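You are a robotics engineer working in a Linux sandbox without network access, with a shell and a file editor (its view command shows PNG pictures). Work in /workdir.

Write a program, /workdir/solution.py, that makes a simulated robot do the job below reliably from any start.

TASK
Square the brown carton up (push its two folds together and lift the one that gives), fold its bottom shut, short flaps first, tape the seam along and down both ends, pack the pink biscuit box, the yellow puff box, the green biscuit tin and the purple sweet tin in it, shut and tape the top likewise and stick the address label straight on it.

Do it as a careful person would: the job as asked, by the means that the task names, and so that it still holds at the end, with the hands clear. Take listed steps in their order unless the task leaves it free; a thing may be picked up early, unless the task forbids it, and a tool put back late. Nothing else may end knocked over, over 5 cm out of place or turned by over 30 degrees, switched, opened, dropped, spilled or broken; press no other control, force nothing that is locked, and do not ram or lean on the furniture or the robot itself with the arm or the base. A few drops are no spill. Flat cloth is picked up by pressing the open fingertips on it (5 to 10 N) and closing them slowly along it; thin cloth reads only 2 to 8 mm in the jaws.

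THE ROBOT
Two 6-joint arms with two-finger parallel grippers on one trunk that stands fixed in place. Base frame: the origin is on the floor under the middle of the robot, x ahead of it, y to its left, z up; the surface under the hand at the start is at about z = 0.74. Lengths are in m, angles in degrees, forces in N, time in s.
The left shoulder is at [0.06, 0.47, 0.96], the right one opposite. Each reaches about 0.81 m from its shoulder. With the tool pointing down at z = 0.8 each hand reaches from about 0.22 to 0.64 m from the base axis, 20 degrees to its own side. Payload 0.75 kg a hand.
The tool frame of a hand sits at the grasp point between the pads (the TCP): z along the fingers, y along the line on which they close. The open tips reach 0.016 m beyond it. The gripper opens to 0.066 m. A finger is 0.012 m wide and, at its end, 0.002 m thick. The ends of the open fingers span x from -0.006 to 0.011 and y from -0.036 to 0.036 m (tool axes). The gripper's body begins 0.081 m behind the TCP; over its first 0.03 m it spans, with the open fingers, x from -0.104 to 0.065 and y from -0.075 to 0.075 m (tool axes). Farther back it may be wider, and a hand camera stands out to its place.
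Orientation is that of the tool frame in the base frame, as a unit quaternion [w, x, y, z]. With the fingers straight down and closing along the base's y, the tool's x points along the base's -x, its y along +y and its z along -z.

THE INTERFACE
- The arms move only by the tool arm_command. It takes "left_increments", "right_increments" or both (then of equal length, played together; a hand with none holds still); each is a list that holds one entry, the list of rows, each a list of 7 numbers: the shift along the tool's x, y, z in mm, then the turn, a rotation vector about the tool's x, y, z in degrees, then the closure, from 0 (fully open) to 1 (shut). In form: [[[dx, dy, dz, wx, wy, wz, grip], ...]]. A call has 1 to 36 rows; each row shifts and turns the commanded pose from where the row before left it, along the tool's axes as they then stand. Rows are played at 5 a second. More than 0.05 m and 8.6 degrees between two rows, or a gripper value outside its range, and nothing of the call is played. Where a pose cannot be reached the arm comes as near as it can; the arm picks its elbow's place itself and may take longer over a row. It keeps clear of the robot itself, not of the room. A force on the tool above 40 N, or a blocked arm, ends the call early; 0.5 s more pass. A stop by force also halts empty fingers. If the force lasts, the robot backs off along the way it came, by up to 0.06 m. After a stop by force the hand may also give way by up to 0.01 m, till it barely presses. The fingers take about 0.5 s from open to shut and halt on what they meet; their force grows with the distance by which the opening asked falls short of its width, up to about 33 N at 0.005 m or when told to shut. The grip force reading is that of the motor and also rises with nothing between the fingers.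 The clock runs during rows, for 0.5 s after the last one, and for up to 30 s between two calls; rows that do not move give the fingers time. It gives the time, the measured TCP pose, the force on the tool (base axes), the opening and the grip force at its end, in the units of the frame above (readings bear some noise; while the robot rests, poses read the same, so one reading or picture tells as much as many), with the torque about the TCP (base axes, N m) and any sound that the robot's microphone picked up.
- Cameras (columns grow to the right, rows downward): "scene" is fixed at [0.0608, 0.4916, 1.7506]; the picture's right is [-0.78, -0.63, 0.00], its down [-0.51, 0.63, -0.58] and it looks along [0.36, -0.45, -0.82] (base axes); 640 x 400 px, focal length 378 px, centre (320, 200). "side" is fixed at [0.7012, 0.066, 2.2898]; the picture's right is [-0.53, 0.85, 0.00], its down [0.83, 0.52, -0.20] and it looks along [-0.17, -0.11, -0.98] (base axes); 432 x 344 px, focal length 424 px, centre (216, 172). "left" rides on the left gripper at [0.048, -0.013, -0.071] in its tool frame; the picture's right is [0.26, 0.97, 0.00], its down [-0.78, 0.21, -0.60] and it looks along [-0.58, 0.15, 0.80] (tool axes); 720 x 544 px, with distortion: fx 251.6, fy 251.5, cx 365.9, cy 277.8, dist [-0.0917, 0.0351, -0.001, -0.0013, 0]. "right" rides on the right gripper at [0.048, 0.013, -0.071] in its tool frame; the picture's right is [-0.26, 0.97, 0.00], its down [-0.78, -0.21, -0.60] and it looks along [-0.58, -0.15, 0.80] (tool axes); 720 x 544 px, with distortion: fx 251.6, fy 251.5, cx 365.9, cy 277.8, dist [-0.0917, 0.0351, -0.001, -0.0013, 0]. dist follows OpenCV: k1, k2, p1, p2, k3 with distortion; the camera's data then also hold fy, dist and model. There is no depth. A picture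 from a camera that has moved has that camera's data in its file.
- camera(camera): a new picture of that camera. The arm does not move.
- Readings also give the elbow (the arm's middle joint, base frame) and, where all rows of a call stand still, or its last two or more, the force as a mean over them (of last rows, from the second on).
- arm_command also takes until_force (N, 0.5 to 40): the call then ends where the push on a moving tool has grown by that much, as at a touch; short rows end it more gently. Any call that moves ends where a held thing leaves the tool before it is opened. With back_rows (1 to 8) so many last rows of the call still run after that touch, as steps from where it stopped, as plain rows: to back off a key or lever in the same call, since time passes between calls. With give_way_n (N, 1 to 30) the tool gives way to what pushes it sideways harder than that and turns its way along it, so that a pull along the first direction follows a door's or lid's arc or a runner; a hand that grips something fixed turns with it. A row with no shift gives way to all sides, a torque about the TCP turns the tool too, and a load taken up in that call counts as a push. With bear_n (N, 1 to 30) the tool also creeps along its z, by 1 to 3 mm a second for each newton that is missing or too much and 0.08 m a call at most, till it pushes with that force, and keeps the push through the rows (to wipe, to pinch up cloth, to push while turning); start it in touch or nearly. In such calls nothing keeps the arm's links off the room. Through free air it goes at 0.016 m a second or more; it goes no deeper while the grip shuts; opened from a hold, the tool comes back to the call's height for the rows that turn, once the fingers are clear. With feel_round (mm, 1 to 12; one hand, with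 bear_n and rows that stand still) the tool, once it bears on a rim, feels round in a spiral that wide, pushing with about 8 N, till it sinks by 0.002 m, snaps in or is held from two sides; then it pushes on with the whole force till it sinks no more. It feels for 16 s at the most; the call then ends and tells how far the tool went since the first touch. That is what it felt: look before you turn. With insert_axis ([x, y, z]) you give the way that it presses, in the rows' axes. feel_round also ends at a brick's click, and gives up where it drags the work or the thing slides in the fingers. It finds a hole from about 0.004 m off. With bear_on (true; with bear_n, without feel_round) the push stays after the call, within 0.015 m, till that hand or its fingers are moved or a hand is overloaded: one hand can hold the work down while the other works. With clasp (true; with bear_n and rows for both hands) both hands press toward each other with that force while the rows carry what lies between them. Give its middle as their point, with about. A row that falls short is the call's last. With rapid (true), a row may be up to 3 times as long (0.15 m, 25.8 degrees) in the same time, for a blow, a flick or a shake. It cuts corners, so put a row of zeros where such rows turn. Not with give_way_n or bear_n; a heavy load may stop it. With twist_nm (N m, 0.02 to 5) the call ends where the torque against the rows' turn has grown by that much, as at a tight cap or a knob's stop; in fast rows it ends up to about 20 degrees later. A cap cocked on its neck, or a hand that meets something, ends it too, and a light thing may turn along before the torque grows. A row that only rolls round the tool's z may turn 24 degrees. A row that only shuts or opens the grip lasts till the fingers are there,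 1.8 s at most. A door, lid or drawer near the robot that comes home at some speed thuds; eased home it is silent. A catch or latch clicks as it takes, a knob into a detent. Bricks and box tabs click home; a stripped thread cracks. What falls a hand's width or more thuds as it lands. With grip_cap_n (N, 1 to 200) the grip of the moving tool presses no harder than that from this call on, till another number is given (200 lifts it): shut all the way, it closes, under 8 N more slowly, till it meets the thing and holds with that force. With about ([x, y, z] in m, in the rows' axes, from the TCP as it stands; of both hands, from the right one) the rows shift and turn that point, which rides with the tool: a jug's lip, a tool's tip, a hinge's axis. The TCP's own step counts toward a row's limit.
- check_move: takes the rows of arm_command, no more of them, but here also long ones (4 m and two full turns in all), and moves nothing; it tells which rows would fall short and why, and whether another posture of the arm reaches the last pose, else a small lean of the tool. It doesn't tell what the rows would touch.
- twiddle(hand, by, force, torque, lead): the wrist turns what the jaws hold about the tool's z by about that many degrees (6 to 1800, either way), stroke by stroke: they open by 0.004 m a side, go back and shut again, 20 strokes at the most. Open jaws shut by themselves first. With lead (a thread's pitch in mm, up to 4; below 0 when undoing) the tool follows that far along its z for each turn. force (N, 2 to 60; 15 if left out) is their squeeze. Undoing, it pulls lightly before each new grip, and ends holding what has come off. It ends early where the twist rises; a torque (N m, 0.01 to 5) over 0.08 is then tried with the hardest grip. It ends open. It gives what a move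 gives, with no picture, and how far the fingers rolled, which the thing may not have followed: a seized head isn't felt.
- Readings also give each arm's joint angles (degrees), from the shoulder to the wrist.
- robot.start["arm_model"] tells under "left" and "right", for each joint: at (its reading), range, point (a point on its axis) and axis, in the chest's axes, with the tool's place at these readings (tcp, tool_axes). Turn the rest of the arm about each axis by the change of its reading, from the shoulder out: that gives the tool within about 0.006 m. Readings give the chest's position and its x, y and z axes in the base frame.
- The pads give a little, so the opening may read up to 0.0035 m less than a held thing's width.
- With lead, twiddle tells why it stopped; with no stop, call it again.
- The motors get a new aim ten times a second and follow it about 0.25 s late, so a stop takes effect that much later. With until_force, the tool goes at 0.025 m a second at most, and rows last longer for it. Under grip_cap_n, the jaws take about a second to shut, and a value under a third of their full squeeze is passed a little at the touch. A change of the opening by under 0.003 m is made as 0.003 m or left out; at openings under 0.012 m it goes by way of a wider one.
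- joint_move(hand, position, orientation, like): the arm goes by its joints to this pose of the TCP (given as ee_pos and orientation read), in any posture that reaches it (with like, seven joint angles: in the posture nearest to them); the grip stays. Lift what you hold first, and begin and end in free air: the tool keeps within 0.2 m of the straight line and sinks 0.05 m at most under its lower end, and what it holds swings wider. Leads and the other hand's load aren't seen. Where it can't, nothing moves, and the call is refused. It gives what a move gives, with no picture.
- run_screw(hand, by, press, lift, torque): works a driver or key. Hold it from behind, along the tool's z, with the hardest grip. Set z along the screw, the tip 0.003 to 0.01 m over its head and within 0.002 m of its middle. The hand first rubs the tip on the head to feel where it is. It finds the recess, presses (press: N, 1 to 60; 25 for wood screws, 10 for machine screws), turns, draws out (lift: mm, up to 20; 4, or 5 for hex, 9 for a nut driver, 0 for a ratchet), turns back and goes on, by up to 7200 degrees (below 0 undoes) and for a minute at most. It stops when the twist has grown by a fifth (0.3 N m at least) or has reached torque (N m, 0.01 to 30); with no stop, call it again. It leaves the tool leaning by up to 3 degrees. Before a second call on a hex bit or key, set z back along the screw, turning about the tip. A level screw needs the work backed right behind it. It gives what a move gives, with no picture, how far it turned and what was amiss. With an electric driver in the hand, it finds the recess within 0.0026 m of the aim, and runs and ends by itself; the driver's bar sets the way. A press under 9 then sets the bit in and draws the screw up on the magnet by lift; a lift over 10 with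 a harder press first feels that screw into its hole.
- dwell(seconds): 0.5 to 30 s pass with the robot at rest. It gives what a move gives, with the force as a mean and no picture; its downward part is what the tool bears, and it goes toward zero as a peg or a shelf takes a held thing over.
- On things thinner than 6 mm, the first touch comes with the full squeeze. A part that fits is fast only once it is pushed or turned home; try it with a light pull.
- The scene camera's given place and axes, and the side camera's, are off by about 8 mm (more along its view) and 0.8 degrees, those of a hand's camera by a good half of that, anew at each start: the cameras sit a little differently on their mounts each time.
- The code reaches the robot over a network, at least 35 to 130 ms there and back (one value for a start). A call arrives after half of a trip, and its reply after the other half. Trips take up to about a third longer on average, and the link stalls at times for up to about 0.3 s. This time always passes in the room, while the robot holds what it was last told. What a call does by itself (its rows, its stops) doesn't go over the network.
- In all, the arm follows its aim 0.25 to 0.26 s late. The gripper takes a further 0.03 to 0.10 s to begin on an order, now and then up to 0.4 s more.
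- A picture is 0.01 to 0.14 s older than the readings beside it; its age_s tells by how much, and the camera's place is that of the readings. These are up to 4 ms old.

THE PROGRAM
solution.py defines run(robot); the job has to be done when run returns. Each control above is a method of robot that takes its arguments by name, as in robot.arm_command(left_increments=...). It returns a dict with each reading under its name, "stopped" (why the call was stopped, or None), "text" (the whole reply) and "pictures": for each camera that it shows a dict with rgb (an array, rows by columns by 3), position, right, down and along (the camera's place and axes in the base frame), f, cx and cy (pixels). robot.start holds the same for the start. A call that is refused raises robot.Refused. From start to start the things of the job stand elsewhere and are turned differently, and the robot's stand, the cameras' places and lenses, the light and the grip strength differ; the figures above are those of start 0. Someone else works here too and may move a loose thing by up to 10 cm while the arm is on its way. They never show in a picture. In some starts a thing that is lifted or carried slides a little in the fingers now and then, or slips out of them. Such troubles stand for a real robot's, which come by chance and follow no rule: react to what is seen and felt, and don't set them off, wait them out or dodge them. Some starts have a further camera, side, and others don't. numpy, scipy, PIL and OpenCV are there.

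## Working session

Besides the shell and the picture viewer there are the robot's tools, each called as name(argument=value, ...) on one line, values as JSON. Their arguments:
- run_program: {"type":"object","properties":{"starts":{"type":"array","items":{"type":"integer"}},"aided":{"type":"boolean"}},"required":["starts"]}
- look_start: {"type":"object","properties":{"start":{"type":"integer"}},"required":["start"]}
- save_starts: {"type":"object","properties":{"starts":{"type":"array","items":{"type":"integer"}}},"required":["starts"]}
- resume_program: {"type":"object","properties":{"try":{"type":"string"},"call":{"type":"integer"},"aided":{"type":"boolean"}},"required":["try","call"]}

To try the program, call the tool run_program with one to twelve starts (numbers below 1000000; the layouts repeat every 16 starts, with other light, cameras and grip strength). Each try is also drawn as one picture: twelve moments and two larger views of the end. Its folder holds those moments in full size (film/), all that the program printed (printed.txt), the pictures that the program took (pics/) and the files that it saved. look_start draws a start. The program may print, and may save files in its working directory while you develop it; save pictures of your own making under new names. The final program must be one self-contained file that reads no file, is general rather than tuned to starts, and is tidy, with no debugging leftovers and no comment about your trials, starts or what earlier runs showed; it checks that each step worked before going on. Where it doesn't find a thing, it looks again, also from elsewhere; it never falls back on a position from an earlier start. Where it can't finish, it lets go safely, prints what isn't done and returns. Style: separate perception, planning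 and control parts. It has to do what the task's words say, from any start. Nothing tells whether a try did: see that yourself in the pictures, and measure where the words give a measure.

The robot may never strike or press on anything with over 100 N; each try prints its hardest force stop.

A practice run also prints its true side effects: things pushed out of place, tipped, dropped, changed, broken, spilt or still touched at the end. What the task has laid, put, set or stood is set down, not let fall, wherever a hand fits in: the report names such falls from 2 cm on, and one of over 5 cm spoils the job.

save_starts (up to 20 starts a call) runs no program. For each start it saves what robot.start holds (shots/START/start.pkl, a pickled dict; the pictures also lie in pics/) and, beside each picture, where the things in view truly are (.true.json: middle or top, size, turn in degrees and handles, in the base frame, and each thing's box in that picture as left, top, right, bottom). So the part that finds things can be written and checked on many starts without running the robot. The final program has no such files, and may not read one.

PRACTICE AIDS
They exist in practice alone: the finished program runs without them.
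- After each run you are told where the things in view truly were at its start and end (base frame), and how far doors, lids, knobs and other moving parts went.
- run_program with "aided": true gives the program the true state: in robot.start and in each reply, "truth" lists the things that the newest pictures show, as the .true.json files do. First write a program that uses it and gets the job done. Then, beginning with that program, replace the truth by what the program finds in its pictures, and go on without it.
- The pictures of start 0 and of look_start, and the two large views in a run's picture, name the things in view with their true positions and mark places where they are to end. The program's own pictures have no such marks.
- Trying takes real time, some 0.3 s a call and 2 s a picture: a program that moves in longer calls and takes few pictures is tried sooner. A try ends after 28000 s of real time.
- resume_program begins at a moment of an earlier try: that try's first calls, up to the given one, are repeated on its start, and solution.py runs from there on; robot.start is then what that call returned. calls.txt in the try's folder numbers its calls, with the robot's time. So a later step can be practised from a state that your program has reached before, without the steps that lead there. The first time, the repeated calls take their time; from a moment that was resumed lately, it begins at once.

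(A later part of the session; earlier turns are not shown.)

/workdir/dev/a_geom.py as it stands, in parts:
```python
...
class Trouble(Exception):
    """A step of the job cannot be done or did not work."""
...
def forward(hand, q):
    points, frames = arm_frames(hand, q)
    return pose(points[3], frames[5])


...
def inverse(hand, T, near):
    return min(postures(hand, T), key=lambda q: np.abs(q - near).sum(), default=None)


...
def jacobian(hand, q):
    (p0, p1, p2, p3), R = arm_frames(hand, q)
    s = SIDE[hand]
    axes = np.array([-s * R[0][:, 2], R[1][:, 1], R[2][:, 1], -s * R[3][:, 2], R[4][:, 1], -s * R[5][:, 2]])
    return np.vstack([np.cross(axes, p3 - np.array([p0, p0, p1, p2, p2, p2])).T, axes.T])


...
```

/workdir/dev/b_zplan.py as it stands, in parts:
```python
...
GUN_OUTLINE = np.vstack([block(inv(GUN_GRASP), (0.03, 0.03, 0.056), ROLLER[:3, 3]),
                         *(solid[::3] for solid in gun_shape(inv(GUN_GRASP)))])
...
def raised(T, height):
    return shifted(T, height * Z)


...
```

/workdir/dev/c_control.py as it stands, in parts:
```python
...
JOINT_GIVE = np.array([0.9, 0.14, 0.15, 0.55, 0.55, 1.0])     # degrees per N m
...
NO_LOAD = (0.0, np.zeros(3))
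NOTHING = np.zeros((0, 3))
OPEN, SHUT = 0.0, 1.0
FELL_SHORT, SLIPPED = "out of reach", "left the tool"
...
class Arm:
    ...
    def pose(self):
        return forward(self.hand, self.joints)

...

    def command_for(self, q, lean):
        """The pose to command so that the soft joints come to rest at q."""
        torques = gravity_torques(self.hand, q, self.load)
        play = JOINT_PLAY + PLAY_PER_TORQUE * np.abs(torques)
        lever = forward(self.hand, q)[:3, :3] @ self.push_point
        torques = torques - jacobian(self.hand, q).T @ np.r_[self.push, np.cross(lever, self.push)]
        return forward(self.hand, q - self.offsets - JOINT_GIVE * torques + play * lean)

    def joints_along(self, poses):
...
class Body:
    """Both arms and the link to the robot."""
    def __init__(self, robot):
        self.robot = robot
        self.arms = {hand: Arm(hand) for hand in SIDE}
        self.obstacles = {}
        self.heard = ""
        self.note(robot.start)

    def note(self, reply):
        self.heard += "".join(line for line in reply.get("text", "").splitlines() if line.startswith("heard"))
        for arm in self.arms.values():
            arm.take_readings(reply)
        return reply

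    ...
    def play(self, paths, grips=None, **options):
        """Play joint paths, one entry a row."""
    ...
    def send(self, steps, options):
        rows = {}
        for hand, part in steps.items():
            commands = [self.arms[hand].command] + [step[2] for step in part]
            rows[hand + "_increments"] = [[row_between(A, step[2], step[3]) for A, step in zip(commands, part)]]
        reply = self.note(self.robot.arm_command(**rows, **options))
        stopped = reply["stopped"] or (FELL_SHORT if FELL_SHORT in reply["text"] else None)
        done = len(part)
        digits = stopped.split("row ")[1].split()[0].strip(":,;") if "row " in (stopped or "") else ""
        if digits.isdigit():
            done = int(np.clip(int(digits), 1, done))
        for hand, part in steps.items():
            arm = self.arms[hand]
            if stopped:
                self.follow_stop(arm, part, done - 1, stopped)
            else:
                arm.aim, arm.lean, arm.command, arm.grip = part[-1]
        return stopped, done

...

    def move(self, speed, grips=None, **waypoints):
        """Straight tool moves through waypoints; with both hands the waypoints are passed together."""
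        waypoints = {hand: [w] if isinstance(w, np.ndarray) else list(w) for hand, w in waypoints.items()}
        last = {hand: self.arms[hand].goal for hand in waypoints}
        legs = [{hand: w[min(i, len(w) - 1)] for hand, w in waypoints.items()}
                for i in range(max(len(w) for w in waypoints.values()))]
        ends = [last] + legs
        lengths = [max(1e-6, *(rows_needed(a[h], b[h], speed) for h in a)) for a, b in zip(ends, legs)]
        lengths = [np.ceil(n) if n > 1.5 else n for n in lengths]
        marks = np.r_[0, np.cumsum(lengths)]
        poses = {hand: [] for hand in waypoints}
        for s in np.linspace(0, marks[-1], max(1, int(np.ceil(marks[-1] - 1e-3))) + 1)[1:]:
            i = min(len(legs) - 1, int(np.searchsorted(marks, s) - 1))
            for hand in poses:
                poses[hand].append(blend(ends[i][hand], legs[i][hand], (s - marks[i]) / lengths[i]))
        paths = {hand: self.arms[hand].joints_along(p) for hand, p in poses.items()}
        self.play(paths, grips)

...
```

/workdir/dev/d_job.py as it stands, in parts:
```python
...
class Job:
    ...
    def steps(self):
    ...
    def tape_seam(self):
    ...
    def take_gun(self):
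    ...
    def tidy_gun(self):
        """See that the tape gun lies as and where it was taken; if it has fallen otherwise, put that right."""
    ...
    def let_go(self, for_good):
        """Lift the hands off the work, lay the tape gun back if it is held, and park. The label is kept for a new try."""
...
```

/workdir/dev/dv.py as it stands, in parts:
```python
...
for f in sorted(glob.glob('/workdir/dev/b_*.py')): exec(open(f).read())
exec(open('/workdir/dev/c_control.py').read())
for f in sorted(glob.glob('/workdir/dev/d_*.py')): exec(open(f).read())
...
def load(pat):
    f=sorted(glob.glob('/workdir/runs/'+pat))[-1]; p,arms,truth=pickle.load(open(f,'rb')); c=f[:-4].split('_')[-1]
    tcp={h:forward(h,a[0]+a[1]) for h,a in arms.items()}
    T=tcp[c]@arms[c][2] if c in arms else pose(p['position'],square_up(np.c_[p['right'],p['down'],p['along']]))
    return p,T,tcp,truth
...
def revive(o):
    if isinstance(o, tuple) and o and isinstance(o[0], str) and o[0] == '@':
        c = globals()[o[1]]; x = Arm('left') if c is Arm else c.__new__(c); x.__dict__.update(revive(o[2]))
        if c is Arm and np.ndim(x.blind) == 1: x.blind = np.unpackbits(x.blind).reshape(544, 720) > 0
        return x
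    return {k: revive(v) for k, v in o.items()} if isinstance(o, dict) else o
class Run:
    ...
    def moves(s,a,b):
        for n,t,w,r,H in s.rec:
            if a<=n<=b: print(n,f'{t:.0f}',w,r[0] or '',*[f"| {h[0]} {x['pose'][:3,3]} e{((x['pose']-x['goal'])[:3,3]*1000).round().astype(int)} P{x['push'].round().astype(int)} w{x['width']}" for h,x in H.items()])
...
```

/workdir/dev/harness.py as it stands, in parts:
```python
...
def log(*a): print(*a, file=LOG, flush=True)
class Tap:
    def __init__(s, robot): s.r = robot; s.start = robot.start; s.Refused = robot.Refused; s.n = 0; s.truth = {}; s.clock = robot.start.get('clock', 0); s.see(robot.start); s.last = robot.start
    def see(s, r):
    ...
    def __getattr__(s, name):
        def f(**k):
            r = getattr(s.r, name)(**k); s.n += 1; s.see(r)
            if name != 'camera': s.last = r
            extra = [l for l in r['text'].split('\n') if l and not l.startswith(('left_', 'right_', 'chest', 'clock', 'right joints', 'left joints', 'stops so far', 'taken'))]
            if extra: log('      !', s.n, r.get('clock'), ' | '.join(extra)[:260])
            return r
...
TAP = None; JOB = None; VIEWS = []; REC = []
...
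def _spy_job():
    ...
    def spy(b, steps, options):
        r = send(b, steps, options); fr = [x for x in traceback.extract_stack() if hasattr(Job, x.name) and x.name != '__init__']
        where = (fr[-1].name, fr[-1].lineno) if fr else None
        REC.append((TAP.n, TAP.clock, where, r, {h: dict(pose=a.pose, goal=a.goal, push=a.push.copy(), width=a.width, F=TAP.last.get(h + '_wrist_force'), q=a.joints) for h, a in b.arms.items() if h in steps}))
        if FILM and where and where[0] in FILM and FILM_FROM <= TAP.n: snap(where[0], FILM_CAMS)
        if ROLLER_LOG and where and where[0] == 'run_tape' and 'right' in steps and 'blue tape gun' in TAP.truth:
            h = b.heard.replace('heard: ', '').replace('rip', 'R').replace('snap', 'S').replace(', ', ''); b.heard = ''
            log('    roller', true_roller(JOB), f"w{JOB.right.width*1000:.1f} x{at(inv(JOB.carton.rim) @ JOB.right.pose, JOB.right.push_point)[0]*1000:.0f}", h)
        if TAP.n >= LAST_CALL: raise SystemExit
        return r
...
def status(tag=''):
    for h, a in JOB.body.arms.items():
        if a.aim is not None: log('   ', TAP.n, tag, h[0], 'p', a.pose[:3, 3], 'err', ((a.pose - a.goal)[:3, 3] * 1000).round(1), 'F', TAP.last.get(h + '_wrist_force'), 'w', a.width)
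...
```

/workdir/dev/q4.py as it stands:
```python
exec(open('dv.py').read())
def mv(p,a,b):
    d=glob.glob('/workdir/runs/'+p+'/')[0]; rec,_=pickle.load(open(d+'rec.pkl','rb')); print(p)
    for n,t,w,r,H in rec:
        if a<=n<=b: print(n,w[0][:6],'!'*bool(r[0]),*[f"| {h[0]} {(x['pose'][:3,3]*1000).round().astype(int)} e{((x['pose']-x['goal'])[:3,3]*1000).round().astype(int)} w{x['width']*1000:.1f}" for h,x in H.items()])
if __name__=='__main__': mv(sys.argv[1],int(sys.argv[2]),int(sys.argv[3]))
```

```bash
cd /workdir/dev; python3 q4.py 113_start131 300 310 | cut -c1-200; python3 q4.py 111_start131 232 240| cut -c1-200; grep -n "snap" /workdir/runs/113_start131/log.txt | cut -c1-200 | tail -4; sed -n 300,308p /workdir/runs/113_start131/calls.txt; ls /workdir/runs/113_start131/state*
```

```text
113_start131
301 see_ca  | l [ 325   67 1094] e[-1  0 13] w65.9 | r [ 327 -160 1078] e[ 2 -6 -3] w65.7
302 see_ca  | l [ 325   66 1094] e[ 0 -1 13] w65.9 | r [ 328 -160 1078] e[ 2 -6 -3] w65.7
305 tape_s  | l [ 361  -23 1042] e[-1 -3 22] w65.9
306 tape_s  | l [361 -27 983] e[ 0 -7 23] w65.9
307 tape_s  | l [362 -24 946] e[ 1 -4 16] w65.9
308 let_go  | l [362 -25 947] e[ 1 -5 17] w65.9
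309 let_go  | l [361 -26 979] e[-1 -5 19] w65.9
310 let_go  | l [ 361  -24 1029] e[ 0 -4 19] w65.9
111_start131
232 see_ca  | l [ 328   67 1081] e[2 1 0] w65.9 | r [ 328 -154 1082] e[1 2 1] w65.5
235 tape_s  | l [ 356  -19 1020] e[-3 -2  0] w65.9
236 tape_s  | l [358 -21 964] e[-1 -4  4] w65.9
237 tape_s  | l [358 -19 932] e[-2 -2  2] w65.2
238 see_ca  | r [ 327 -154 1081] e[1 1 0] w65.5
239 see_ca  | r [ 327 -154 1081] e[1 1 0] w65.5
19:    snap 291 lead_gun mid [ 0.4   -0.053  0.864] yaw 56.0 tilt 90 bbf=53 btf~1 bw=93 fbf~53 ftf=1 lbf~100 ltf~0 lw=87 rbf~99 rtf=-0 rw=87  [0.493, -0.115, 0.864]
20:    snap 293 lead_gun mid [ 0.4   -0.053  0.864] yaw 56.0 tilt 90 bbf=53 btf~1 bw=93 fbf~53 ftf=1 lbf~100 ltf~0 lw~87 rbf=99 rtf=-0 rw=87  [0.493, -0.115, 0.864]
21:    snap 295 lead_gun mid [ 0.4   -0.053  0.864] yaw 56.0 tilt 90 bbf=53 btf~1 bw=93 fbf~53 ftf=1 lbf~100 ltf~0 lw~87 rbf=99 rtf=-0 rw=87  [0.493, -0.115, 0.864]
22:    snap 297 lead_gun mid [ 0.4   -0.053  0.864] yaw 56.0 tilt 90 bbf=53 btf~1 bw~93 fbf=53 ftf=1 lbf~100 ltf~0 lw~87 rbf=99 rtf=-0 rw=87  [0.493, -0.115, 0.864]
300 419.9 s camera
301 423.1 s arm_command
302 423.9 s arm_command
303 424.0 s camera
304 424.1 s camera
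305 425.7 s arm_command
306 427.1 s arm_command
307 428.3 s arm_command
308 429.4 s arm_command
/workdir/runs/113_start131/state_261.pkl
/workdir/runs/113_start131/state_264.pkl
/workdir/runs/113_start131/state_283.pkl
/workdir/runs/113_start131/state_307.pkl
/workdir/runs/113_start131/state_315.pkl
/workdir/runs/113_start131/state_316.pkl
/workdir/runs/113_start131/state_323.pkl
/workdir/runs/113_start131/state_331.pkl
/workdir/runs/113_start131/state_332.pkl
/workdir/runs/113_start131/state_339.pkl
/workdir/runs/113_start131/state_347.pkl
/workdir/runs/113_start131/state_348.pkl
/workdir/runs/113_start131/state_355.pkl
/workdir/runs/113_start131/state_363.pkl
/workdir/runs/113_start131/state_end.pkl
```

```bash
cd /workdir/dev; sed -n 39,49p /workdir/runs/111_start131/log.txt | cut -c1-330; python3 q4.py 111_start131 246 262| cut -c1-200; grep -h "stopped\|out of reach" /workdir/runs/1[01]*/log.txt | grep '!' | sed 's/^ *! [0-9]* [0-9.]* //; s/[0-9]\+/N/g' | sort | uniq -c | sort -rn | cut -c1-300 | head
```

```text
  > take_gun  call 240 t=336
    thing 243 tape gun (array([ 0.467, -0.4  ,  0.769]), 12) true [0.459, -0.405, 0.769] yaw 11.0 tilt 0
    thing 247 tape gun (array([ 0.463, -0.4  ,  0.769]), 11) true [0.459, -0.405, 0.769] yaw 11.0 tilt 0
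      ! 251 358.2 stopped in row 18 (right hand): the held thing left the tool; the commanded pose is now the measured one
  TROUBLE 251 stopped in row 18 (right hand): the held thing left the tool; the commanded pose is now the measured one [('take_gun', 1632), ('move', 1235), ('play', 1169)]
    251  l p [ 0.358 -0.02   0.934] err [-1.5 -2.8  4. ] F [-1.3, 1.9, 6.5] w 0.0657
    251  r p [ 0.482 -0.407  0.918] err [0. 0. 0.] F [-1.2, 0.2, 0.9] w 0.0
  > let_go  call 251 t=358
  > park  call 259 t=368
== 6 tape the bottom
  > tape_seam  call 261 t=374
111_start131
246 take_g  | r [ 436 -441  839] e[ 1 -1 -1] w49.6
248 take_g  | r [ 431 -426  770] e[ 1 -1  0] w49.6
249 take_g  | r [ 431 -426  769] e[ 2 -1 -1] w22.6
250 take_g  | r [ 383 -410  780] e[-2 -1 -3] w21.7
251 take_g ! | r [ 482 -407  918] e[0 0 0] w0.0
252 let_go  | l [360 -25 945] e[ 1 -8 15] w65.9
253 let_go  | l [361 -24 982] e[ 1 -7 22] w65.9
254 let_go  | l [ 359  -21 1029] e[-1 -4 19] w65.9
255 let_go  | l [ 357  -18 1090] e[-2 -1 20] w65.9
256 let_go  | r [ 481 -407  917] e[ 0  0 -1] w14.1
257 let_go  | r [ 481 -407  945] e[-1  0 -4] w14.1
258 let_go  | r [ 481 -406  992] e[-1  1 -7] w14.1
259 let_go  | r [ 482 -406 1055] e[ 0  1 -3] w14.1
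261 park  | l [ 395  346 1017] e[ 1 -3  9] w65.9 | r [ 395 -350 1006] e[ 0 -2 -2] w65.9
262 look  | r [ 459 -412  945] e[1 1 0] w65.9
    103 stopped in row N (left hand): the held thing left the tool; the commanded pose is now the measured one
     77 stopped in row N (right hand): the held thing left the tool; the commanded pose is now the measured one
     30 stopped in row N (right hand): the arm was blocked; the commanded pose is now the measured one
      6 heard: rip | stopped in row N (right hand): the force on the tool passed its limit at N N (the readings are from after the stop); the commanded pose is now the measured one
      5 stopped in row N (right hand): the force on the tool passed its limit at N N (the readings are from after the stop); the commanded pose is now the measured one
      5 heard: snap | stopped in row N (right hand): the arm was blocked; the commanded pose is now the measured one
      4 stopped in row N (right hand): the arm was blocked (hand on the robot's body); the commanded pose is now the measured one
      3 right hand out of reach, approached as far as the arm can: row N (row N: the arm can't take that pose from this posture; short by N.N m and N.N degrees)
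      2 stopped in row N (right hand): the arm was blocked (hand on something outside); the commanded pose is now the measured one
      2 right hand out of reach, approached as far as the arm can: row N (row N: the arm would meet the robot's body; short by N.N m and N.N degrees)
```

```bash
cd /workdir/dev; cat > q17.py <<'E'
exec(open('/workdir/dev/dv.py').read())
j=revive(pickle.load(open('/workdir/runs/111_start131/state_251.pkl','rb'))[2]); a=j.body.arms['left']
print('measured',forward('left',a.read)[:3,3]*1000,'tracked command',a.command[:3,3]*1000,a.push)
a.push=np.zeros(3); print('no push',a.command_for(a.joints,0)[:3,3]*1000)
R=Run('111_start133')
for n,t,w,r,H in R.rec:
    if r[0]: print(n,w,r[1],r[0][:60],{h:x['push'].round() for h,x in H.items()}); R.moves(n,n+2)
E
python3 q17.py | cut -c1-170
```

```text
measured [345.07  -37.395 940.565] tracked command [345.049 -32.02  925.969] [  0.   0. -12.]
no push [346.099 -40.125 954.084]
203 ('fold_short_flaps', 1560) 6 stopped in row 6 (left hand): the held thing left the tool;  {'left': array([0., 0., 0.]), 'right': array([0., 0., 0.])}
203 304 ('fold_short_flaps', 1560) stopped in row 6 (left hand): the held thing left the tool; the commanded pose is now the measured one | l [0.393 0.086 0.894] e[0 0 0]
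204 308 ('fold_short_flaps', 1565)  | l [0.331 0.046 0.894] e[ 0  3 -1] P[0 0 0] w0.0117 | r [ 0.496 -0.093  0.895] e[ 2 -5  0] P[0 0 0] w0.0121
205 311 ('fold_short_flaps', 1566)  | l [0.331 0.046 0.894] e[-1  3 -1] P[0 0 0] w0.066 | r [ 0.495 -0.092  0.896] e[ 2 -4  0] P[0 0 0] w0.066
405 ('fold_short_flaps', 1560) 4 stopped in row 4 (right hand): the held thing left the tool; {'left': array([0., 0., 0.]), 'right': array([0., 0., 0.])}
405 684 ('fold_short_flaps', 1560) stopped in row 4 (right hand): the held thing left the tool; the commanded pose is now the measured one | l [0.361 0.069 0.822] e[0 0 0
406 685 ('fold_short_flaps', 1560) stopped in row 2 (right hand): the held thing left the tool; the commanded pose is now the measured one | l [0.363 0.072 0.821] e[0 0 0
407 686 ('fold_short_flaps', 1565) stopped in row 1 (left hand): the held thing left the tool; the commanded pose is now the measured one | l [0.361 0.071 0.822] e[0 0 0]
406 ('fold_short_flaps', 1560) 2 stopped in row 2 (right hand): the held thing left the tool; {'left': array([0., 0., 0.]), 'right': array([0., 0., 0.])}
406 685 ('fold_short_flaps', 1560) stopped in row 2 (right hand): the held thing left the tool; the commanded pose is now the measured one | l [0.363 0.072 0.821] e[0 0 0
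407 686 ('fold_short_flaps', 1565) stopped in row 1 (left hand): the held thing left the tool; the commanded pose is now the measured one | l [0.361 0.071 0.822] e[0 0 0]
408 688 ('fold_short_flaps', 1565)  | l [0.338 0.049 0.822] e[7 6 0] P[0 0 0] w0.0112 | r [ 0.498 -0.096  0.822] e[ 4 -8  1] P[0 0 0] w0.0121
407 ('fold_short_flaps', 1565) 1 stopped in row 1 (left hand): the held thing left the tool;  {'left': array([0., 0., 0.]), 'right': array([0., 0., 0.])}
407 686 ('fold_short_flaps', 1565) stopped in row 1 (left hand): the held thing left the tool; the commanded pose is now the measured one | l [0.361 0.071 0.822] e[0 0 0]
408 688 ('fold_short_flaps', 1565)  | l [0.338 0.049 0.822] e[7 6 0] P[0 0 0] w0.0112 | r [ 0.498 -0.096  0.822] e[ 4 -8  1] P[0 0 0] w0.0121
409 690 ('fold_short_flaps', 1566)  | l [0.338 0.049 0.822] e[7 6 0] P[0 0 0] w0.066 | r [ 0.498 -0.095  0.823] e[ 4 -7  1] P[0 0 0] w0.066
```

```bash
cd /workdir/dev; grep -n "until_force\|\.heard\|options" c_control.py d_job.py; python3 - <<'E'
s=open('c_control.py').read()
i=s.index('        reply = self.note(self.robot.arm_command(**rows'); j=s.index('    def move(self, speed')
s=s[:i]+'''        reply = self.note(self.robot.arm_command(**rows, **options))
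        stopped = reply["stopped"] or (FELL_SHORT if FELL_SHORT in reply["text"] else None)
        row = re.search(r"row (\\d+)", stopped or "")
        done = int(np.clip(int(row[1]), 1, len(part))) if row else len(part)
        for hand, arm in self.arms.items():
            if hand in steps:
                arm.aim, arm.lean, arm.command, arm.grip = steps[hand][done - 1]
            if reply["stopped"] or stopped and hand in steps:
                arm.follow_stop(stopped)
        return stopped, done

'''+s[j:]
s=s.replace('''    def command_for(self, q, lean):
        """The pose to command so that the soft joints come to rest at q."""
''','''    def command_for(self, q, lean, pushing=True):
        """The pose to command so that the soft joints come to rest at q."""
''').replace('''        torques = torques - jacobian(self.hand, q).T @ np.r_[self.push, np.cross(lever, self.push)]
        return forward(self.hand, q - self.offsets - JOINT_GIVE * torques + play * lean)
''','''        torques = torques - pushing * jacobian(self.hand, q).T @ np.r_[self.push, np.cross(lever, self.push)]
        return forward(self.hand, q - self.offsets - JOINT_GIVE * torques + play * lean)

    def follow_stop(self, why):
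        """A stop of either hand makes both hold the pose that they have then."""
        self.command = self.command_for(self.joints, 0, False) if SLIPPED in why else forward(self.hand, self.read)
        self.aim, self.synced = self.joints, False
''')
s=s.replace('''        self.heard = ""
''','').replace('''        self.heard += "".join(line for line in reply.get("text", "").splitlines() if line.startswith("heard"))
''','')
open('c_control.py','w').write(s)
s=open('harness.py').read()
s=s.replace("h = b.heard.replace(","h = TAP.heard.replace(").replace("; b.heard = ''","; TAP.heard = ''").replace("s.n = 0; s.truth = {};","s.n = 0; s.heard = ''; s.truth = {};").replace("            if name != 'camera': s.last = r","            s.heard += ''.join(l for l in r['text'].splitlines() if l.startswith('heard'))\n            if name != 'camera': s.last = r")
open('harness.py','w').write(s)
E
sed -n 1,25p a_geom.py
```

```text
c_control.py:119:        self.heard = ""
c_control.py:123:        self.heard += "".join(line for line in reply.get("text", "").splitlines() if line.startswith("heard"))
c_control.py:155:    def play(self, paths, grips=None, **options):
c_control.py:172:            stopped, done = self.send({hand: s[:size] for hand, s in steps.items()}, options)
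c_control.py:196:    def send(self, steps, options):
c_control.py:201:        reply = self.note(self.robot.arm_command(**rows, **options))
from collections import deque
from contextlib import suppress
from functools import partial
from itertools import cycle

import numpy as np
import cv2
from scipy.ndimage import map_coordinates
from scipy.optimize import least_squares
from scipy.spatial.transform import Rotation

# ======================================================================
# Geometry and kinematics
# ======================================================================

X, Y, Z = np.eye(3)
SIDE = {"left": 1, "right": -1}
TABLE = 0.74
JOINT_RANGE = np.array([[-175, 175], [-104, 70], [2, 178], [-175, 175], [-105, 126], [-175, 175]], float)
UPPER_ARM, UPPER_ARM_BEND = np.hypot(0.3, 0.06), np.arctan2(0.06, 0.3)
FOREARM, HAND_LENGTH = 0.3, 0.2
TIP = 0.016


class Trouble(Exception):
```

```bash
cd /workdir/dev; sed -i '1i import re' a_geom.py; cat > x10.py <<'E'
RESUME="/workdir/runs/111_start131/state_251.pkl"
def EXPERIMENT(job):
    for a in job.body.arms.values(): a.follow_stop(SLIPPED)
    job.right.held, job.right.load = NOTHING, NO_LOAD
    job.let_go(False); status()
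    job.tape_seam()
E
./mk x10.py
```

```text
(no output)
```

resume_program(try="111_start131", call=251, aided=true)

```text
start 131: the program ran to its end; ended at 550 s after 101 calls; force stops 0; side effects: none; picture: runs/114_start131/film.png
truly, at the start (base frame, m): brown carton middle [0.458, 0.082, 0.742], turned -90.0 degrees; pink biscuit box middle [0.492, 0.305, 0.766], turned 55.0 degrees; brown carton inside top [0.416, 0.082, 0.818], turned -90.0 degrees; yellow puff box middle [0.414, 0.36, 0.766], turned 55.0 degrees; green biscuit tin middle [0.555, 0.393, 0.766], turned 55.0 degrees; purple sweet tin middle [0.477, 0.448, 0.766], turned 55.0 degrees; address label middle [0.666, -0.426, 0.815], turned -98.0 degrees; brown carton back bottom flap middle [0.372, -0.068, 0.751], turned to 0.0 degrees (shut 90.0, open 0.0); brown carton back wall middle [0.458, -0.068, 0.751], turned to 178.0 degrees (shut 90.0, open 0.0); order board middle [0.479, 0.369, 0.744], turned 55.0 degrees; brown carton front bottom flap middle [0.372, 0.082, 0.742], turned to 0.0 degrees (shut 90.0, open 0.0); brown carton left bottom flap middle [0.376, 0.117, 0.748], turned to 0.0 degrees (shut 90.0, open 0.0); brown carton back top flap middle [0.544, -0.068, 0.751], turned to 0.0 degrees (shut 90.0, open 0.0); brown carton left wall middle [0.458, 0.117, 0.748], turned to 2.0 degrees (shut 90.0, open 0.0); brown carton front top flap middle [0.545, 0.082, 0.742], turned to 0.0 degrees (shut 90.0, open 0.0); brown carton left top flap middle [0.541, 0.117, 0.748], turned to 0.0 degrees (shut 90.0, open 0.0)
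truly, at the end (base frame, m): brown carton middle [0.358, -0.112, 0.864], turned -32.0 degrees; pink biscuit box middle [0.492, 0.305, 0.766], turned 55.0 degrees; brown carton inside top [0.399, -0.047, 0.906], turned -32.0 degrees; yellow puff box middle [0.414, 0.36, 0.766], turned 55.0 degrees; green biscuit tin middle [0.555, 0.393, 0.766], turned 55.0 degrees; purple sweet tin middle [0.477, 0.448, 0.766], turned 55.0 degrees; address label middle [0.666, -0.426, 0.815], turned -98.0 degrees; brown carton right bottom flap middle [0.466, -0.087, 0.902], turned to 99.0 degrees (shut 90.0, open 0.0); brown carton left bottom flap middle [0.339, -0.011, 0.902], turned to 99.5 degrees (shut 90.0, open 0.0); brown carton left wall middle [0.308, 0.011, 0.864], turned to 87.4 degrees (shut 90.0, open 0.0); brown carton right wall middle [0.497, -0.109, 0.864], turned to 87.4 degrees (shut 90.0, open 0.0); brown carton front bottom flap middle [0.379, -0.08, 0.912], turned to 90.5 degrees (shut 90.0, open 0.0); brown carton back bottom flap middle [0.426, -0.018, 0.912], turned to 90.5 degrees (shut 90.0, open 0.0); brown carton back wall middle [0.446, 0.014, 0.864], turned to 92.6 degrees (shut 90.0, open 0.0); brown carton right top flap middle [0.497, -0.109, 0.782], turned to -0.0 degrees (shut 90.0, open 0.0); brown carton left top flap middle [0.308, 0.011, 0.782], turned to 0.0 degrees (shut 90.0, open 0.0)
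truly, parts that move: brown carton back bottom flap turns from 90 (shut) to 0 (open) degrees: 0 at the start, 0 to 90.5 on the way, 90.5 at the end; brown carton back wall turns from 90 (shut) to 0 (open) degrees: 178 at the start, 45 to 178 on the way, 92.6 at the end; brown carton front bottom flap turns from 90 (shut) to 0 (open) degrees: 0 at the start, 0 to 90.6 on the way, 90.5 at the end; brown carton left bottom flap turns from 90 (shut) to 0 (open) degrees: 0 at the start, -0.1 to 170.9 on the way, 99.5 at the end; brown carton back top flap turns from 90 (shut) to 0 (open) degrees: 0 at the start, -0.3 to 2.7 on the way, 0.4 at the end; brown carton left wall turns from 90 (shut) to 0 (open) degrees: 2 at the start, 2 to 135 on the way, 87.4 at the end; brown carton front top flap turns from 90 (shut) to 0 (open) degrees: 0 at the start, -0.2 to 2.1 on the way, 0.5 at the end; brown carton left top flap turns from 90 (shut) to 0 (open) degrees: 0 at the start, 0 to 0 on the way, 0 at the end
```

```bash
cd /workdir/dev; grep -v "snap\|heard" /workdir/runs/114_start131/log.txt | cut -c1-160 | head -40
```

```text
  > let_go  call 251 t=358
  > park  call 259 t=367
    262  l p [0.395 0.349 1.008] err [0.5 0.3 0.4] F [3.9, -1.0, 0.5] w 0.0659
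    262  r p [ 0.395 -0.35   1.006] err [ 0.8 -2.  -1.4] F [-0.1, 0.0, -2.3] w 0.0659
  > tape_seam  call 262 t=374
  > tidy_gun  call 262 t=374
    thing 265 tape gun (array([ 0.523, -0.393,  0.786]), -89, [1, 0]) true [0.514, -0.398, 0.786] yaw -90.0 tilt 90
  > lead_gun  call 265 t=376
    thing 276 tape gun (array([ 0.414, -0.405,  0.769]), 8, [0, 1]) true [0.406, -0.409, 0.769] yaw 7.0 tilt 0
  > lead_gun  call 276 t=402
    thing 286 tape gun (array([ 0.467, -0.403,  0.769]), 12, [0, 1]) true [0.457, -0.408, 0.769] yaw 11.0 tilt 0
    carton [289, 290] ('bottom up', [0.402, -0.045], [57, 4, 54, 54, 95, 95]) (262, 19, 100) 0.2s | mid [ 0.398 -0.05   0.864] yaw 56.0 tilt 90 bbf=53 btf=1 bw=
    carton [296] ('bottom up', [0.401, -0.046], [58, 3, 90, 90, 95, 95]) (130, 0, 50) 0.1s | mid [ 0.398 -0.05   0.864] yaw 56.0 tilt 90 bbf=90 btf~1 bw=93 fbf=
  > take_gun  call 296 t=429
    thing 299 tape gun (array([ 0.467, -0.403,  0.769]), 12, [0, 1]) true [0.457, -0.408, 0.769] yaw 11.0 tilt 0
    thing 303 tape gun (array([ 0.463, -0.403,  0.769]), 11, [0, 1]) true [0.457, -0.408, 0.769] yaw 11.0 tilt 0
  > run_tape  call 308 t=455
  > put_gun_back  call 337 t=516
  > tidy_gun  call 343 t=531
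    thing 346 tape gun (array([ 0.467, -0.407,  0.769]), 12, [0, 1]) true [0.458, -0.412, 0.769] yaw 11.0 tilt 0
  > seam_is_taped  call 346 t=539
    tape 349 #########################################################################################################
    tape 349 ############
    tape 352 #######################################################################################??????????????????
    tape 352 ############
end 352 549.6 mid [ 0.402 -0.049  0.864] yaw 58.0 tilt 90 bbf=90 btf=0 bw=93 fbf=90 ftf=0 lbf=100 ltf=0 lw=87 rbf=99 rtf=-0 rw=87 
```

```bash
cd /workdir/dev; cat > x10.py <<'E'
RESUME="/workdir/runs/114_start131/state_296.pkl"
def dropping(job, k, up):
    body, right = job.body, job.right; move = Body.move
    def cut(b, speed, grips=None, **w):
        if right.held is GUN_OUTLINE and isinstance(w.get('right'), list) and len(w['right']) == 12:
            move(b, speed, right=w['right'][:k])
            if up: move(b, speed, right=raised(right.goal, up))
            Body.move = move; right.held, right.load = NOTHING, NO_LOAD
            b.play({'right': [inverse('right', right.goal @ pose(-d * Z), right.aim) for d in (0, 0, 0.02, 0.05, 0.05, 0.05)]}, {'right': OPEN})
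            raise Trouble('dropped')
        move(b, speed, grips, **w)
    Body.move = cut
    try: job.take_gun()
    except Trouble as e: log('DROP', k, up, e)
    Body.move = move
    job.let_go(False); job.tidy_gun()
def EXPERIMENT(job):
    job.let_go(False)
    for k, up in ((6, 0), (9, 0), (12, 0), (12, 0.04), (12, 0.1)): dropping(job, k, up)
E
./mk x10.py
```

```text
(no output)
```

resume_program(try="114_start131", call=296, aided=true)

```text
start 131: the program ran to its end; ended at 635 s after 174 calls; force stops 0; side effects: none; picture: runs/115_start131/film.png
truly, at the start (base frame, m): brown carton middle [0.458, 0.082, 0.742], turned -90.0 degrees; pink biscuit box middle [0.492, 0.305, 0.766], turned 55.0 degrees; brown carton inside top [0.416, 0.082, 0.818], turned -90.0 degrees; yellow puff box middle [0.414, 0.36, 0.766], turned 55.0 degrees; green biscuit tin middle [0.555, 0.393, 0.766], turned 55.0 degrees; purple sweet tin middle [0.477, 0.448, 0.766], turned 55.0 degrees; address label middle [0.666, -0.426, 0.815], turned -98.0 degrees; brown carton back bottom flap middle [0.372, -0.068, 0.751], turned to 0.0 degrees (shut 90.0, open 0.0); brown carton back wall middle [0.458, -0.068, 0.751], turned to 178.0 degrees (shut 90.0, open 0.0); order board middle [0.479, 0.369, 0.744], turned 55.0 degrees; brown carton front bottom flap middle [0.372, 0.082, 0.742], turned to 0.0 degrees (shut 90.0, open 0.0); brown carton left bottom flap middle [0.376, 0.117, 0.748], turned to 0.0 degrees (shut 90.0, open 0.0); brown carton back top flap middle [0.544, -0.068, 0.751], turned to 0.0 degrees (shut 90.0, open 0.0); brown carton left wall middle [0.458, 0.117, 0.748], turned to 2.0 degrees (shut 90.0, open 0.0); brown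 carton front top flap middle [0.545, 0.082, 0.742], turned to 0.0 degrees (shut 90.0, open 0.0); brown carton left top flap middle [0.541, 0.117, 0.748], turned to 0.0 degrees (shut 90.0, open 0.0)
truly, at the end (base frame, m): brown carton middle [0.352, -0.111, 0.864], turned -34.0 degrees; pink biscuit box middle [0.492, 0.305, 0.766], turned 55.0 degrees; brown carton inside top [0.395, -0.047, 0.906], turned -34.0 degrees; yellow puff box middle [0.414, 0.36, 0.766], turned 55.0 degrees; green biscuit tin middle [0.555, 0.393, 0.766], turned 55.0 degrees; purple sweet tin middle [0.477, 0.448, 0.766], turned 55.0 degrees; address label middle [0.666, -0.426, 0.815], turned -98.0 degrees; order board middle [0.479, 0.369, 0.744], turned 55.0 degrees; brown carton front bottom flap middle [0.369, -0.086, 0.935], turned to 53.4 degrees (shut 90.0, open 0.0); brown carton right bottom flap middle [0.46, -0.09, 0.902], turned to 99.0 degrees (shut 90.0, open 0.0); brown carton right wall middle [0.49, -0.112, 0.864], turned to 87.4 degrees (shut 90.0, open 0.0); brown carton front top flap middle [0.353, -0.11, 0.778], turned to 1.3 degrees (shut 90.0, open 0.0); brown carton right top flap middle [0.49, -0.113, 0.782], turned to -0.0 degrees (shut 90.0, open 0.0); brown carton back bottom flap middle [0.427, -0.013, 0.935], turned to 53.4 degrees (shut 90.0, open 0.0); brown carton back wall middle [0.444, 0.012, 0.864], turned to 92.6 degrees (shut 90.0, open 0.0); brown carton left bottom flap middle [0.336, -0.009, 0.902], turned to 99.5 degrees (shut 90.0, open 0.0)
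truly, parts that move: brown carton back bottom flap turns from 90 (shut) to 0 (open) degrees: 0 at the start, 0 to 90.5 on the way, 53.4 at the end; brown carton back wall turns from 90 (shut) to 0 (open) degrees: 178 at the start, 92.6 to 178 on the way, 92.6 at the end; brown carton front bottom flap turns from 90 (shut) to 0 (open) degrees: 0 at the start, 0 to 90.5 on the way, 53.4 at the end; brown carton left bottom flap turns from 90 (shut) to 0 (open) degrees: 0 at the start, 0 to 99.5 on the way, 99.5 at the end; brown carton back top flap turns from 90 (shut) to 0 (open) degrees: 0 at the start, 0 to 0.4 on the way, 0.4 at the end; brown carton left wall turns from 90 (shut) to 0 (open) degrees: 2 at the start, 2 to 87.4 on the way, 87.4 at the end; brown carton front top flap turns from 90 (shut) to 0 (open) degrees: 0 at the start, -0.1 to 1.7 on the way, 1.3 at the end; brown carton left top flap turns from 90 (shut) to 0 (open) degrees: 0 at the start, 0 to 0 on the way, 0 at the end
```

```bash
cd /workdir/dev; grep -v "snap\|heard: rip\|> let_go\|> park\| l p \| r p " /workdir/runs/115_start131/log.txt | cut -c1-160 | head -70
```

```text
  > take_gun  call 305 t=442
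    thing 308 tape gun None true [0.669, -0.578, 0.785] yaw 126.0 tilt 90
    thing 311 tape gun None true [0.669, -0.578, 0.785] yaw 126.0 tilt 90
    thing 314 tape gun None true [0.669, -0.578, 0.785] yaw 126.0 tilt 90
    thing 317 tape gun None true [0.669, -0.578, 0.785] yaw 126.0 tilt 90
    thing 320 tape gun None true [0.669, -0.578, 0.785] yaw 126.0 tilt 90
    thing 323 tape gun None true [0.669, -0.578, 0.785] yaw 126.0 tilt 90
    thing 326 tape gun None true [0.669, -0.578, 0.785] yaw 126.0 tilt 90
    thing 329 tape gun None true [0.669, -0.578, 0.785] yaw 126.0 tilt 90
  TROUBLE 329 the tape gun is not seen [('take_gun', 1662), ('see_thing', 1445)]
DROP 6 0 the tape gun is not seen
  > tidy_gun  call 338 t=481
  > take_gun  call 338 t=481
    thing 341 tape gun None true [0.669, -0.578, 0.785] yaw 126.0 tilt 90
    thing 344 tape gun None true [0.669, -0.578, 0.785] yaw 126.0 tilt 90
    thing 347 tape gun None true [0.669, -0.578, 0.785] yaw 126.0 tilt 90
    thing 350 tape gun None true [0.669, -0.578, 0.785] yaw 126.0 tilt 90
    thing 353 tape gun None true [0.669, -0.578, 0.785] yaw 126.0 tilt 90
    thing 356 tape gun None true [0.669, -0.578, 0.785] yaw 126.0 tilt 90
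    thing 359 tape gun None true [0.669, -0.578, 0.785] yaw 126.0 tilt 90
    thing 362 tape gun None true [0.669, -0.578, 0.785] yaw 126.0 tilt 90
  TROUBLE 362 the tape gun is not seen [('take_gun', 1662), ('see_thing', 1445)]
DROP 9 0 the tape gun is not seen
  > tidy_gun  call 371 t=520
  > take_gun  call 371 t=520
    thing 374 tape gun None true [0.669, -0.578, 0.785] yaw 126.0 tilt 90
    thing 377 tape gun None true [0.669, -0.578, 0.785] yaw 126.0 tilt 90
    thing 380 tape gun None true [0.669, -0.578, 0.785] yaw 126.0 tilt 90
    thing 383 tape gun None true [0.669, -0.578, 0.785] yaw 126.0 tilt 90
    thing 386 tape gun None true [0.669, -0.578, 0.785] yaw 126.0 tilt 90
    thing 389 tape gun None true [0.669, -0.578, 0.785] yaw 126.0 tilt 90
    thing 392 tape gun None true [0.669, -0.578, 0.785] yaw 126.0 tilt 90
    thing 395 tape gun None true [0.669, -0.578, 0.785] yaw 126.0 tilt 90
  TROUBLE 395 the tape gun is not seen [('take_gun', 1662), ('see_thing', 1445)]
DROP 12 0 the tape gun is not seen
  > tidy_gun  call 404 t=558
  > take_gun  call 404 t=558
    thing 407 tape gun None true [0.669, -0.578, 0.785] yaw 126.0 tilt 90
    thing 410 tape gun None true [0.669, -0.578, 0.785] yaw 126.0 tilt 90
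    thing 413 tape gun None true [0.669, -0.578, 0.785] yaw 126.0 tilt 90
    thing 416 tape gun None true [0.669, -0.578, 0.785] yaw 126.0 tilt 90
    thing 419 tape gun None true [0.669, -0.578, 0.785] yaw 126.0 tilt 90
    thing 422 tape gun None true [0.669, -0.578, 0.785] yaw 126.0 tilt 90
    thing 425 tape gun None true [0.669, -0.578, 0.785] yaw 126.0 tilt 90
    thing 428 tape gun None true [0.669, -0.578, 0.785] yaw 126.0 tilt 90
  TROUBLE 428 the tape gun is not seen [('take_gun', 1662), ('see_thing', 1445)]
DROP 12 0.04 the tape gun is not seen
  > tidy_gun  call 437 t=597
  > take_gun  call 437 t=597
    thing 440 tape gun None true [0.669, -0.578, 0.785] yaw 126.0 tilt 90
    thing 443 tape gun None true [0.669, -0.578, 0.785] yaw 126.0 tilt 90
    thing 446 tape gun None true [0.669, -0.578, 0.785] yaw 126.0 tilt 90
    thing 449 tape gun None true [0.669, -0.578, 0.785] yaw 126.0 tilt 90
    thing 452 tape gun None true [0.669, -0.578, 0.785] yaw 126.0 tilt 90
    thing 455 tape gun None true [0.669, -0.578, 0.785] yaw 126.0 tilt 90
    thing 458 tape gun None true [0.669, -0.578, 0.785] yaw 126.0 tilt 90
    thing 461 tape gun None true [0.669, -0.578, 0.785] yaw 126.0 tilt 90
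  TROUBLE 461 the tape gun is not seen [('take_gun', 1662), ('see_thing', 1445)]
DROP 12 0.1 the tape gun is not seen
  > tidy_gun  call 470 t=635
end 470 635.1 mid [ 0.398 -0.05   0.864] yaw 56.0 tilt 90 bbf=53 btf~0 bw=93 fbf=53 ftf=1 lbf=100 ltf~0 lw=87 rbf=99 rtf~-0 rw=87 
```

```bash
cd /workdir/runs; ls 115_start131/film 114_start131/film | tr '\n' ' '; echo; sed -n '245,300p' 115_start131/calls.txt | tr '\n' ';' | cut -c1-1600; echo; sed -n '245,300p' 114_start131/calls.txt | tr '\n' ';' | cut -c1-1600; head -8 115_start131/log.txt | cut -c1-200
```

```text
114_start131/film: 00_0s.png 01_23s.png 02_49s.png 03_82s.png 04_106s.png 05_140s.png 06_177s.png 07_221s.png 08_276s.png 09_365s.png 10_453s.png 11_550s.png  115_start131/film: 00_354s.png 01_374s.png 02_394s.png 03_418s.png 04_442s.png 05_466s.png 06_491s.png 07_517s.png 08_546s.png 09_575s.png 10_606s.png 11_635s.png 
245 347.4 s arm_command;246 348.2 s arm_command;247 348.2 s camera;248 350.3 s arm_command;249 352.0 s arm_command;250 353.6 s arm_command;251 357.8 s arm_command;252 359.0 s arm_command;253 360.0 s arm_command;254 361.1 s arm_command;255 362.5 s arm_command;256 363.7 s arm_command;257 364.7 s arm_command;258 365.8 s arm_command;259 367.0 s arm_command;260 367.8 s joint_move;261 368.6 s joint_move;262 373.8 s arm_command;263 375.0 s arm_command;264 375.8 s arm_command;265 375.9 s camera;266 380.1 s arm_command;267 381.3 s arm_command;268 383.1 s arm_command;269 385.0 s arm_command;270 389.6 s arm_command;271 394.2 s arm_command;272 396.4 s arm_command;273 399.4 s arm_command;274 402.0 s arm_command;275 402.8 s arm_command;276 402.8 s camera;277 404.9 s arm_command;278 406.1 s arm_command;279 407.9 s arm_command;280 409.6 s arm_command;281 412.0 s arm_command;282 414.6 s arm_command;283 418.0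 s arm_command;284 419.0 s arm_command;285 419.8 s arm_command;286 419.9 s camera;287 423.2 s arm_command;288 423.9 s arm_command;289 424.0 s camera;290 424.1 s camera;291 425.7 s arm_command;292 427.1 s arm_command;293 428.3 s arm_command;294 429.1 s arm_command;295 429.9 s arm_command;296 429.9 s camera;297 431.1 s arm_command;298 432.2 s arm_command;299 433.4 s arm_command;300 434.7 s arm_command;

245 347.4 s arm_command;246 348.2 s arm_command;247 348.2 s camera;248 350.3 s arm_command;249 352.0 s arm_command;250 353.6 s arm_command;251 358.2 s arm_command;252 359.4 s arm_command;253 360.4 s arm_command;254 361.5 s arm_command;255 362.9 s arm_command;256 364.1 s arm_command;257 365.1 s arm_command;258 366.2 s arm_command;259 367.4 s arm_command;260 368.2 s joint_move;261 369.0 s joint_move;262 374.2 s arm_command;263 375.4 s arm_command;264 376.1 s arm_command;265 376.2 s camera;266 380.4 s arm_command;267 381.6 s arm_command;268 383.4 s arm_command;269 385.2 s arm_command;270 389.8 s arm_command;271 394.4 s arm_command;272 395.9 s arm_command;273 398.9 s arm_command;274 401.5 s arm_command;275 402.3 s arm_command;276 402.3 s camera;277 404.4 s arm_command;278 405.6 s arm_command;279 407.4 s arm_command;280 409.2 s arm_command;281 411.6 s arm_command;282 414.0 s arm_command;283 417.4 s arm_command;284 418.3 s arm_command;285 419.1 s arm_command;286 419.2 s camera;287 422.4 s arm_command;288 423.2 s arm_command;289 423.2 s camera;290 423.3 s camera;291 425.2 s arm_command;292 426.5 s arm_command;293 427.7 s arm_command;294 428.5 s arm_command;295 429.3 s arm_command;296 429.3 s camera;297 431.6 s arm_command;298 432.4 s arm_command;299 432.4 s camera;300 440.4 s arm_command;
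  > let_go  call 296 t=430
  > park  call 304 t=439
  > take_gun  call 305 t=442
    thing 308 tape gun None true [0.669, -0.578, 0.785] yaw 126.0 tilt 90
    thing 311 tape gun None true [0.669, -0.578, 0.785] yaw 126.0 tilt 90
    thing 314 tape gun None true [0.669, -0.578, 0.785] yaw 126.0 tilt 90
    thing 317 tape gun None true [0.669, -0.578, 0.785] yaw 126.0 tilt 90
    thing 320 tape gun None true [0.669, -0.578, 0.785] yaw 126.0 tilt 90
```

View /workdir/runs/115_start131/film.png

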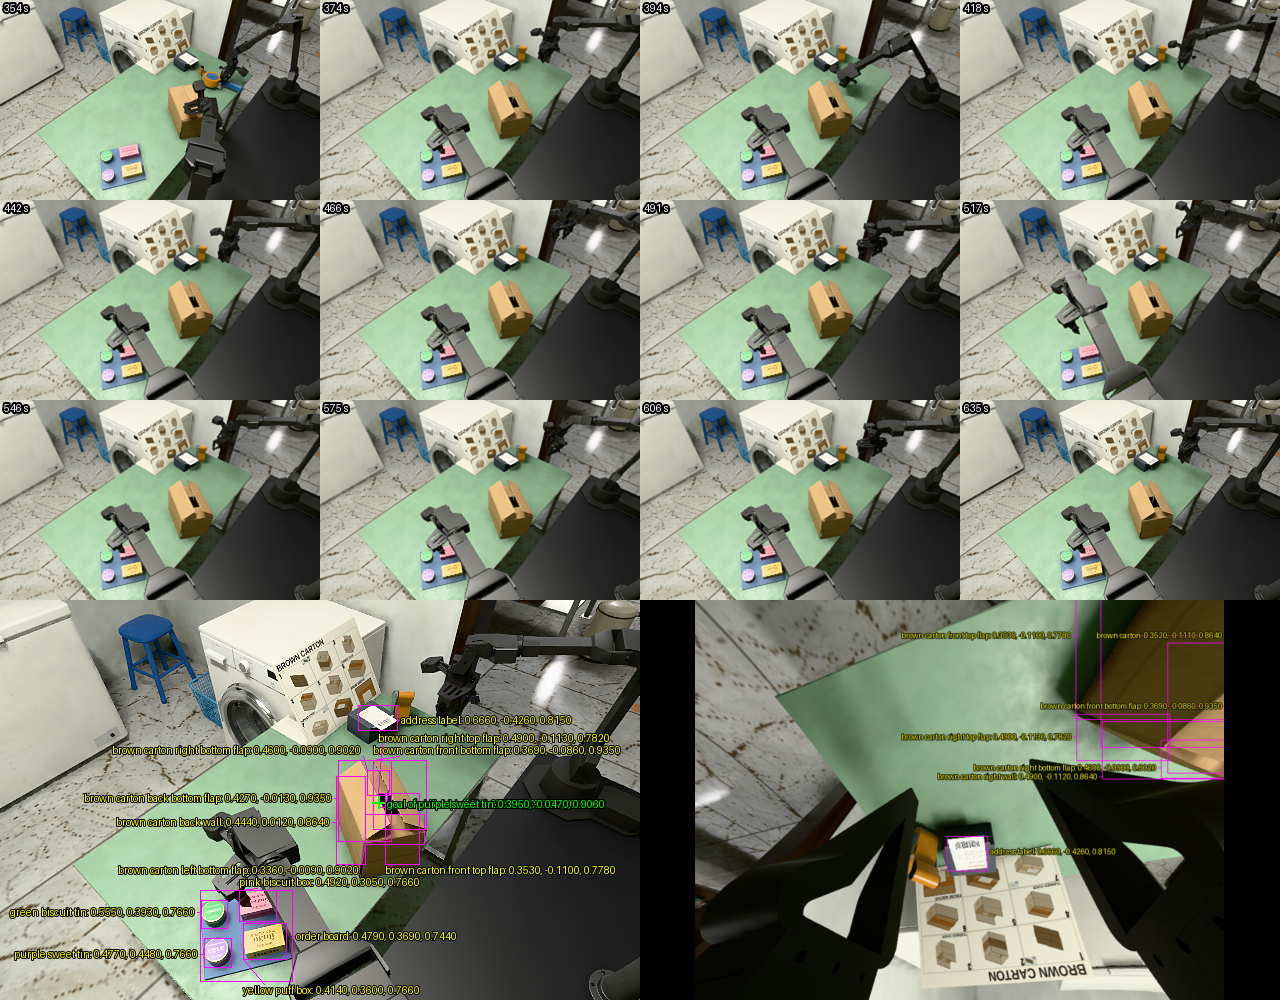

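```bash
cd /workdir/dev; grep -n "take_gun" /workdir/runs/111_start{132,140}/log.txt; sed -i 's#114_start131/state_296#111_start132/state_247#' x10.py; ls /workdir/runs/111_start132/state_24*; ./mk x10.py
```

```text
/workdir/runs/111_start132/log.txt:40:  > take_gun  call 247 t=352
/workdir/runs/111_start132/log.txt:101:  > take_gun  call 449 t=725
/workdir/runs/111_start140/log.txt:37:  > take_gun  call 237 t=337
/workdir/runs/111_start140/log.txt:110:  > take_gun  call 465 t=733
/workdir/runs/111_start132/state_247.pkl
```

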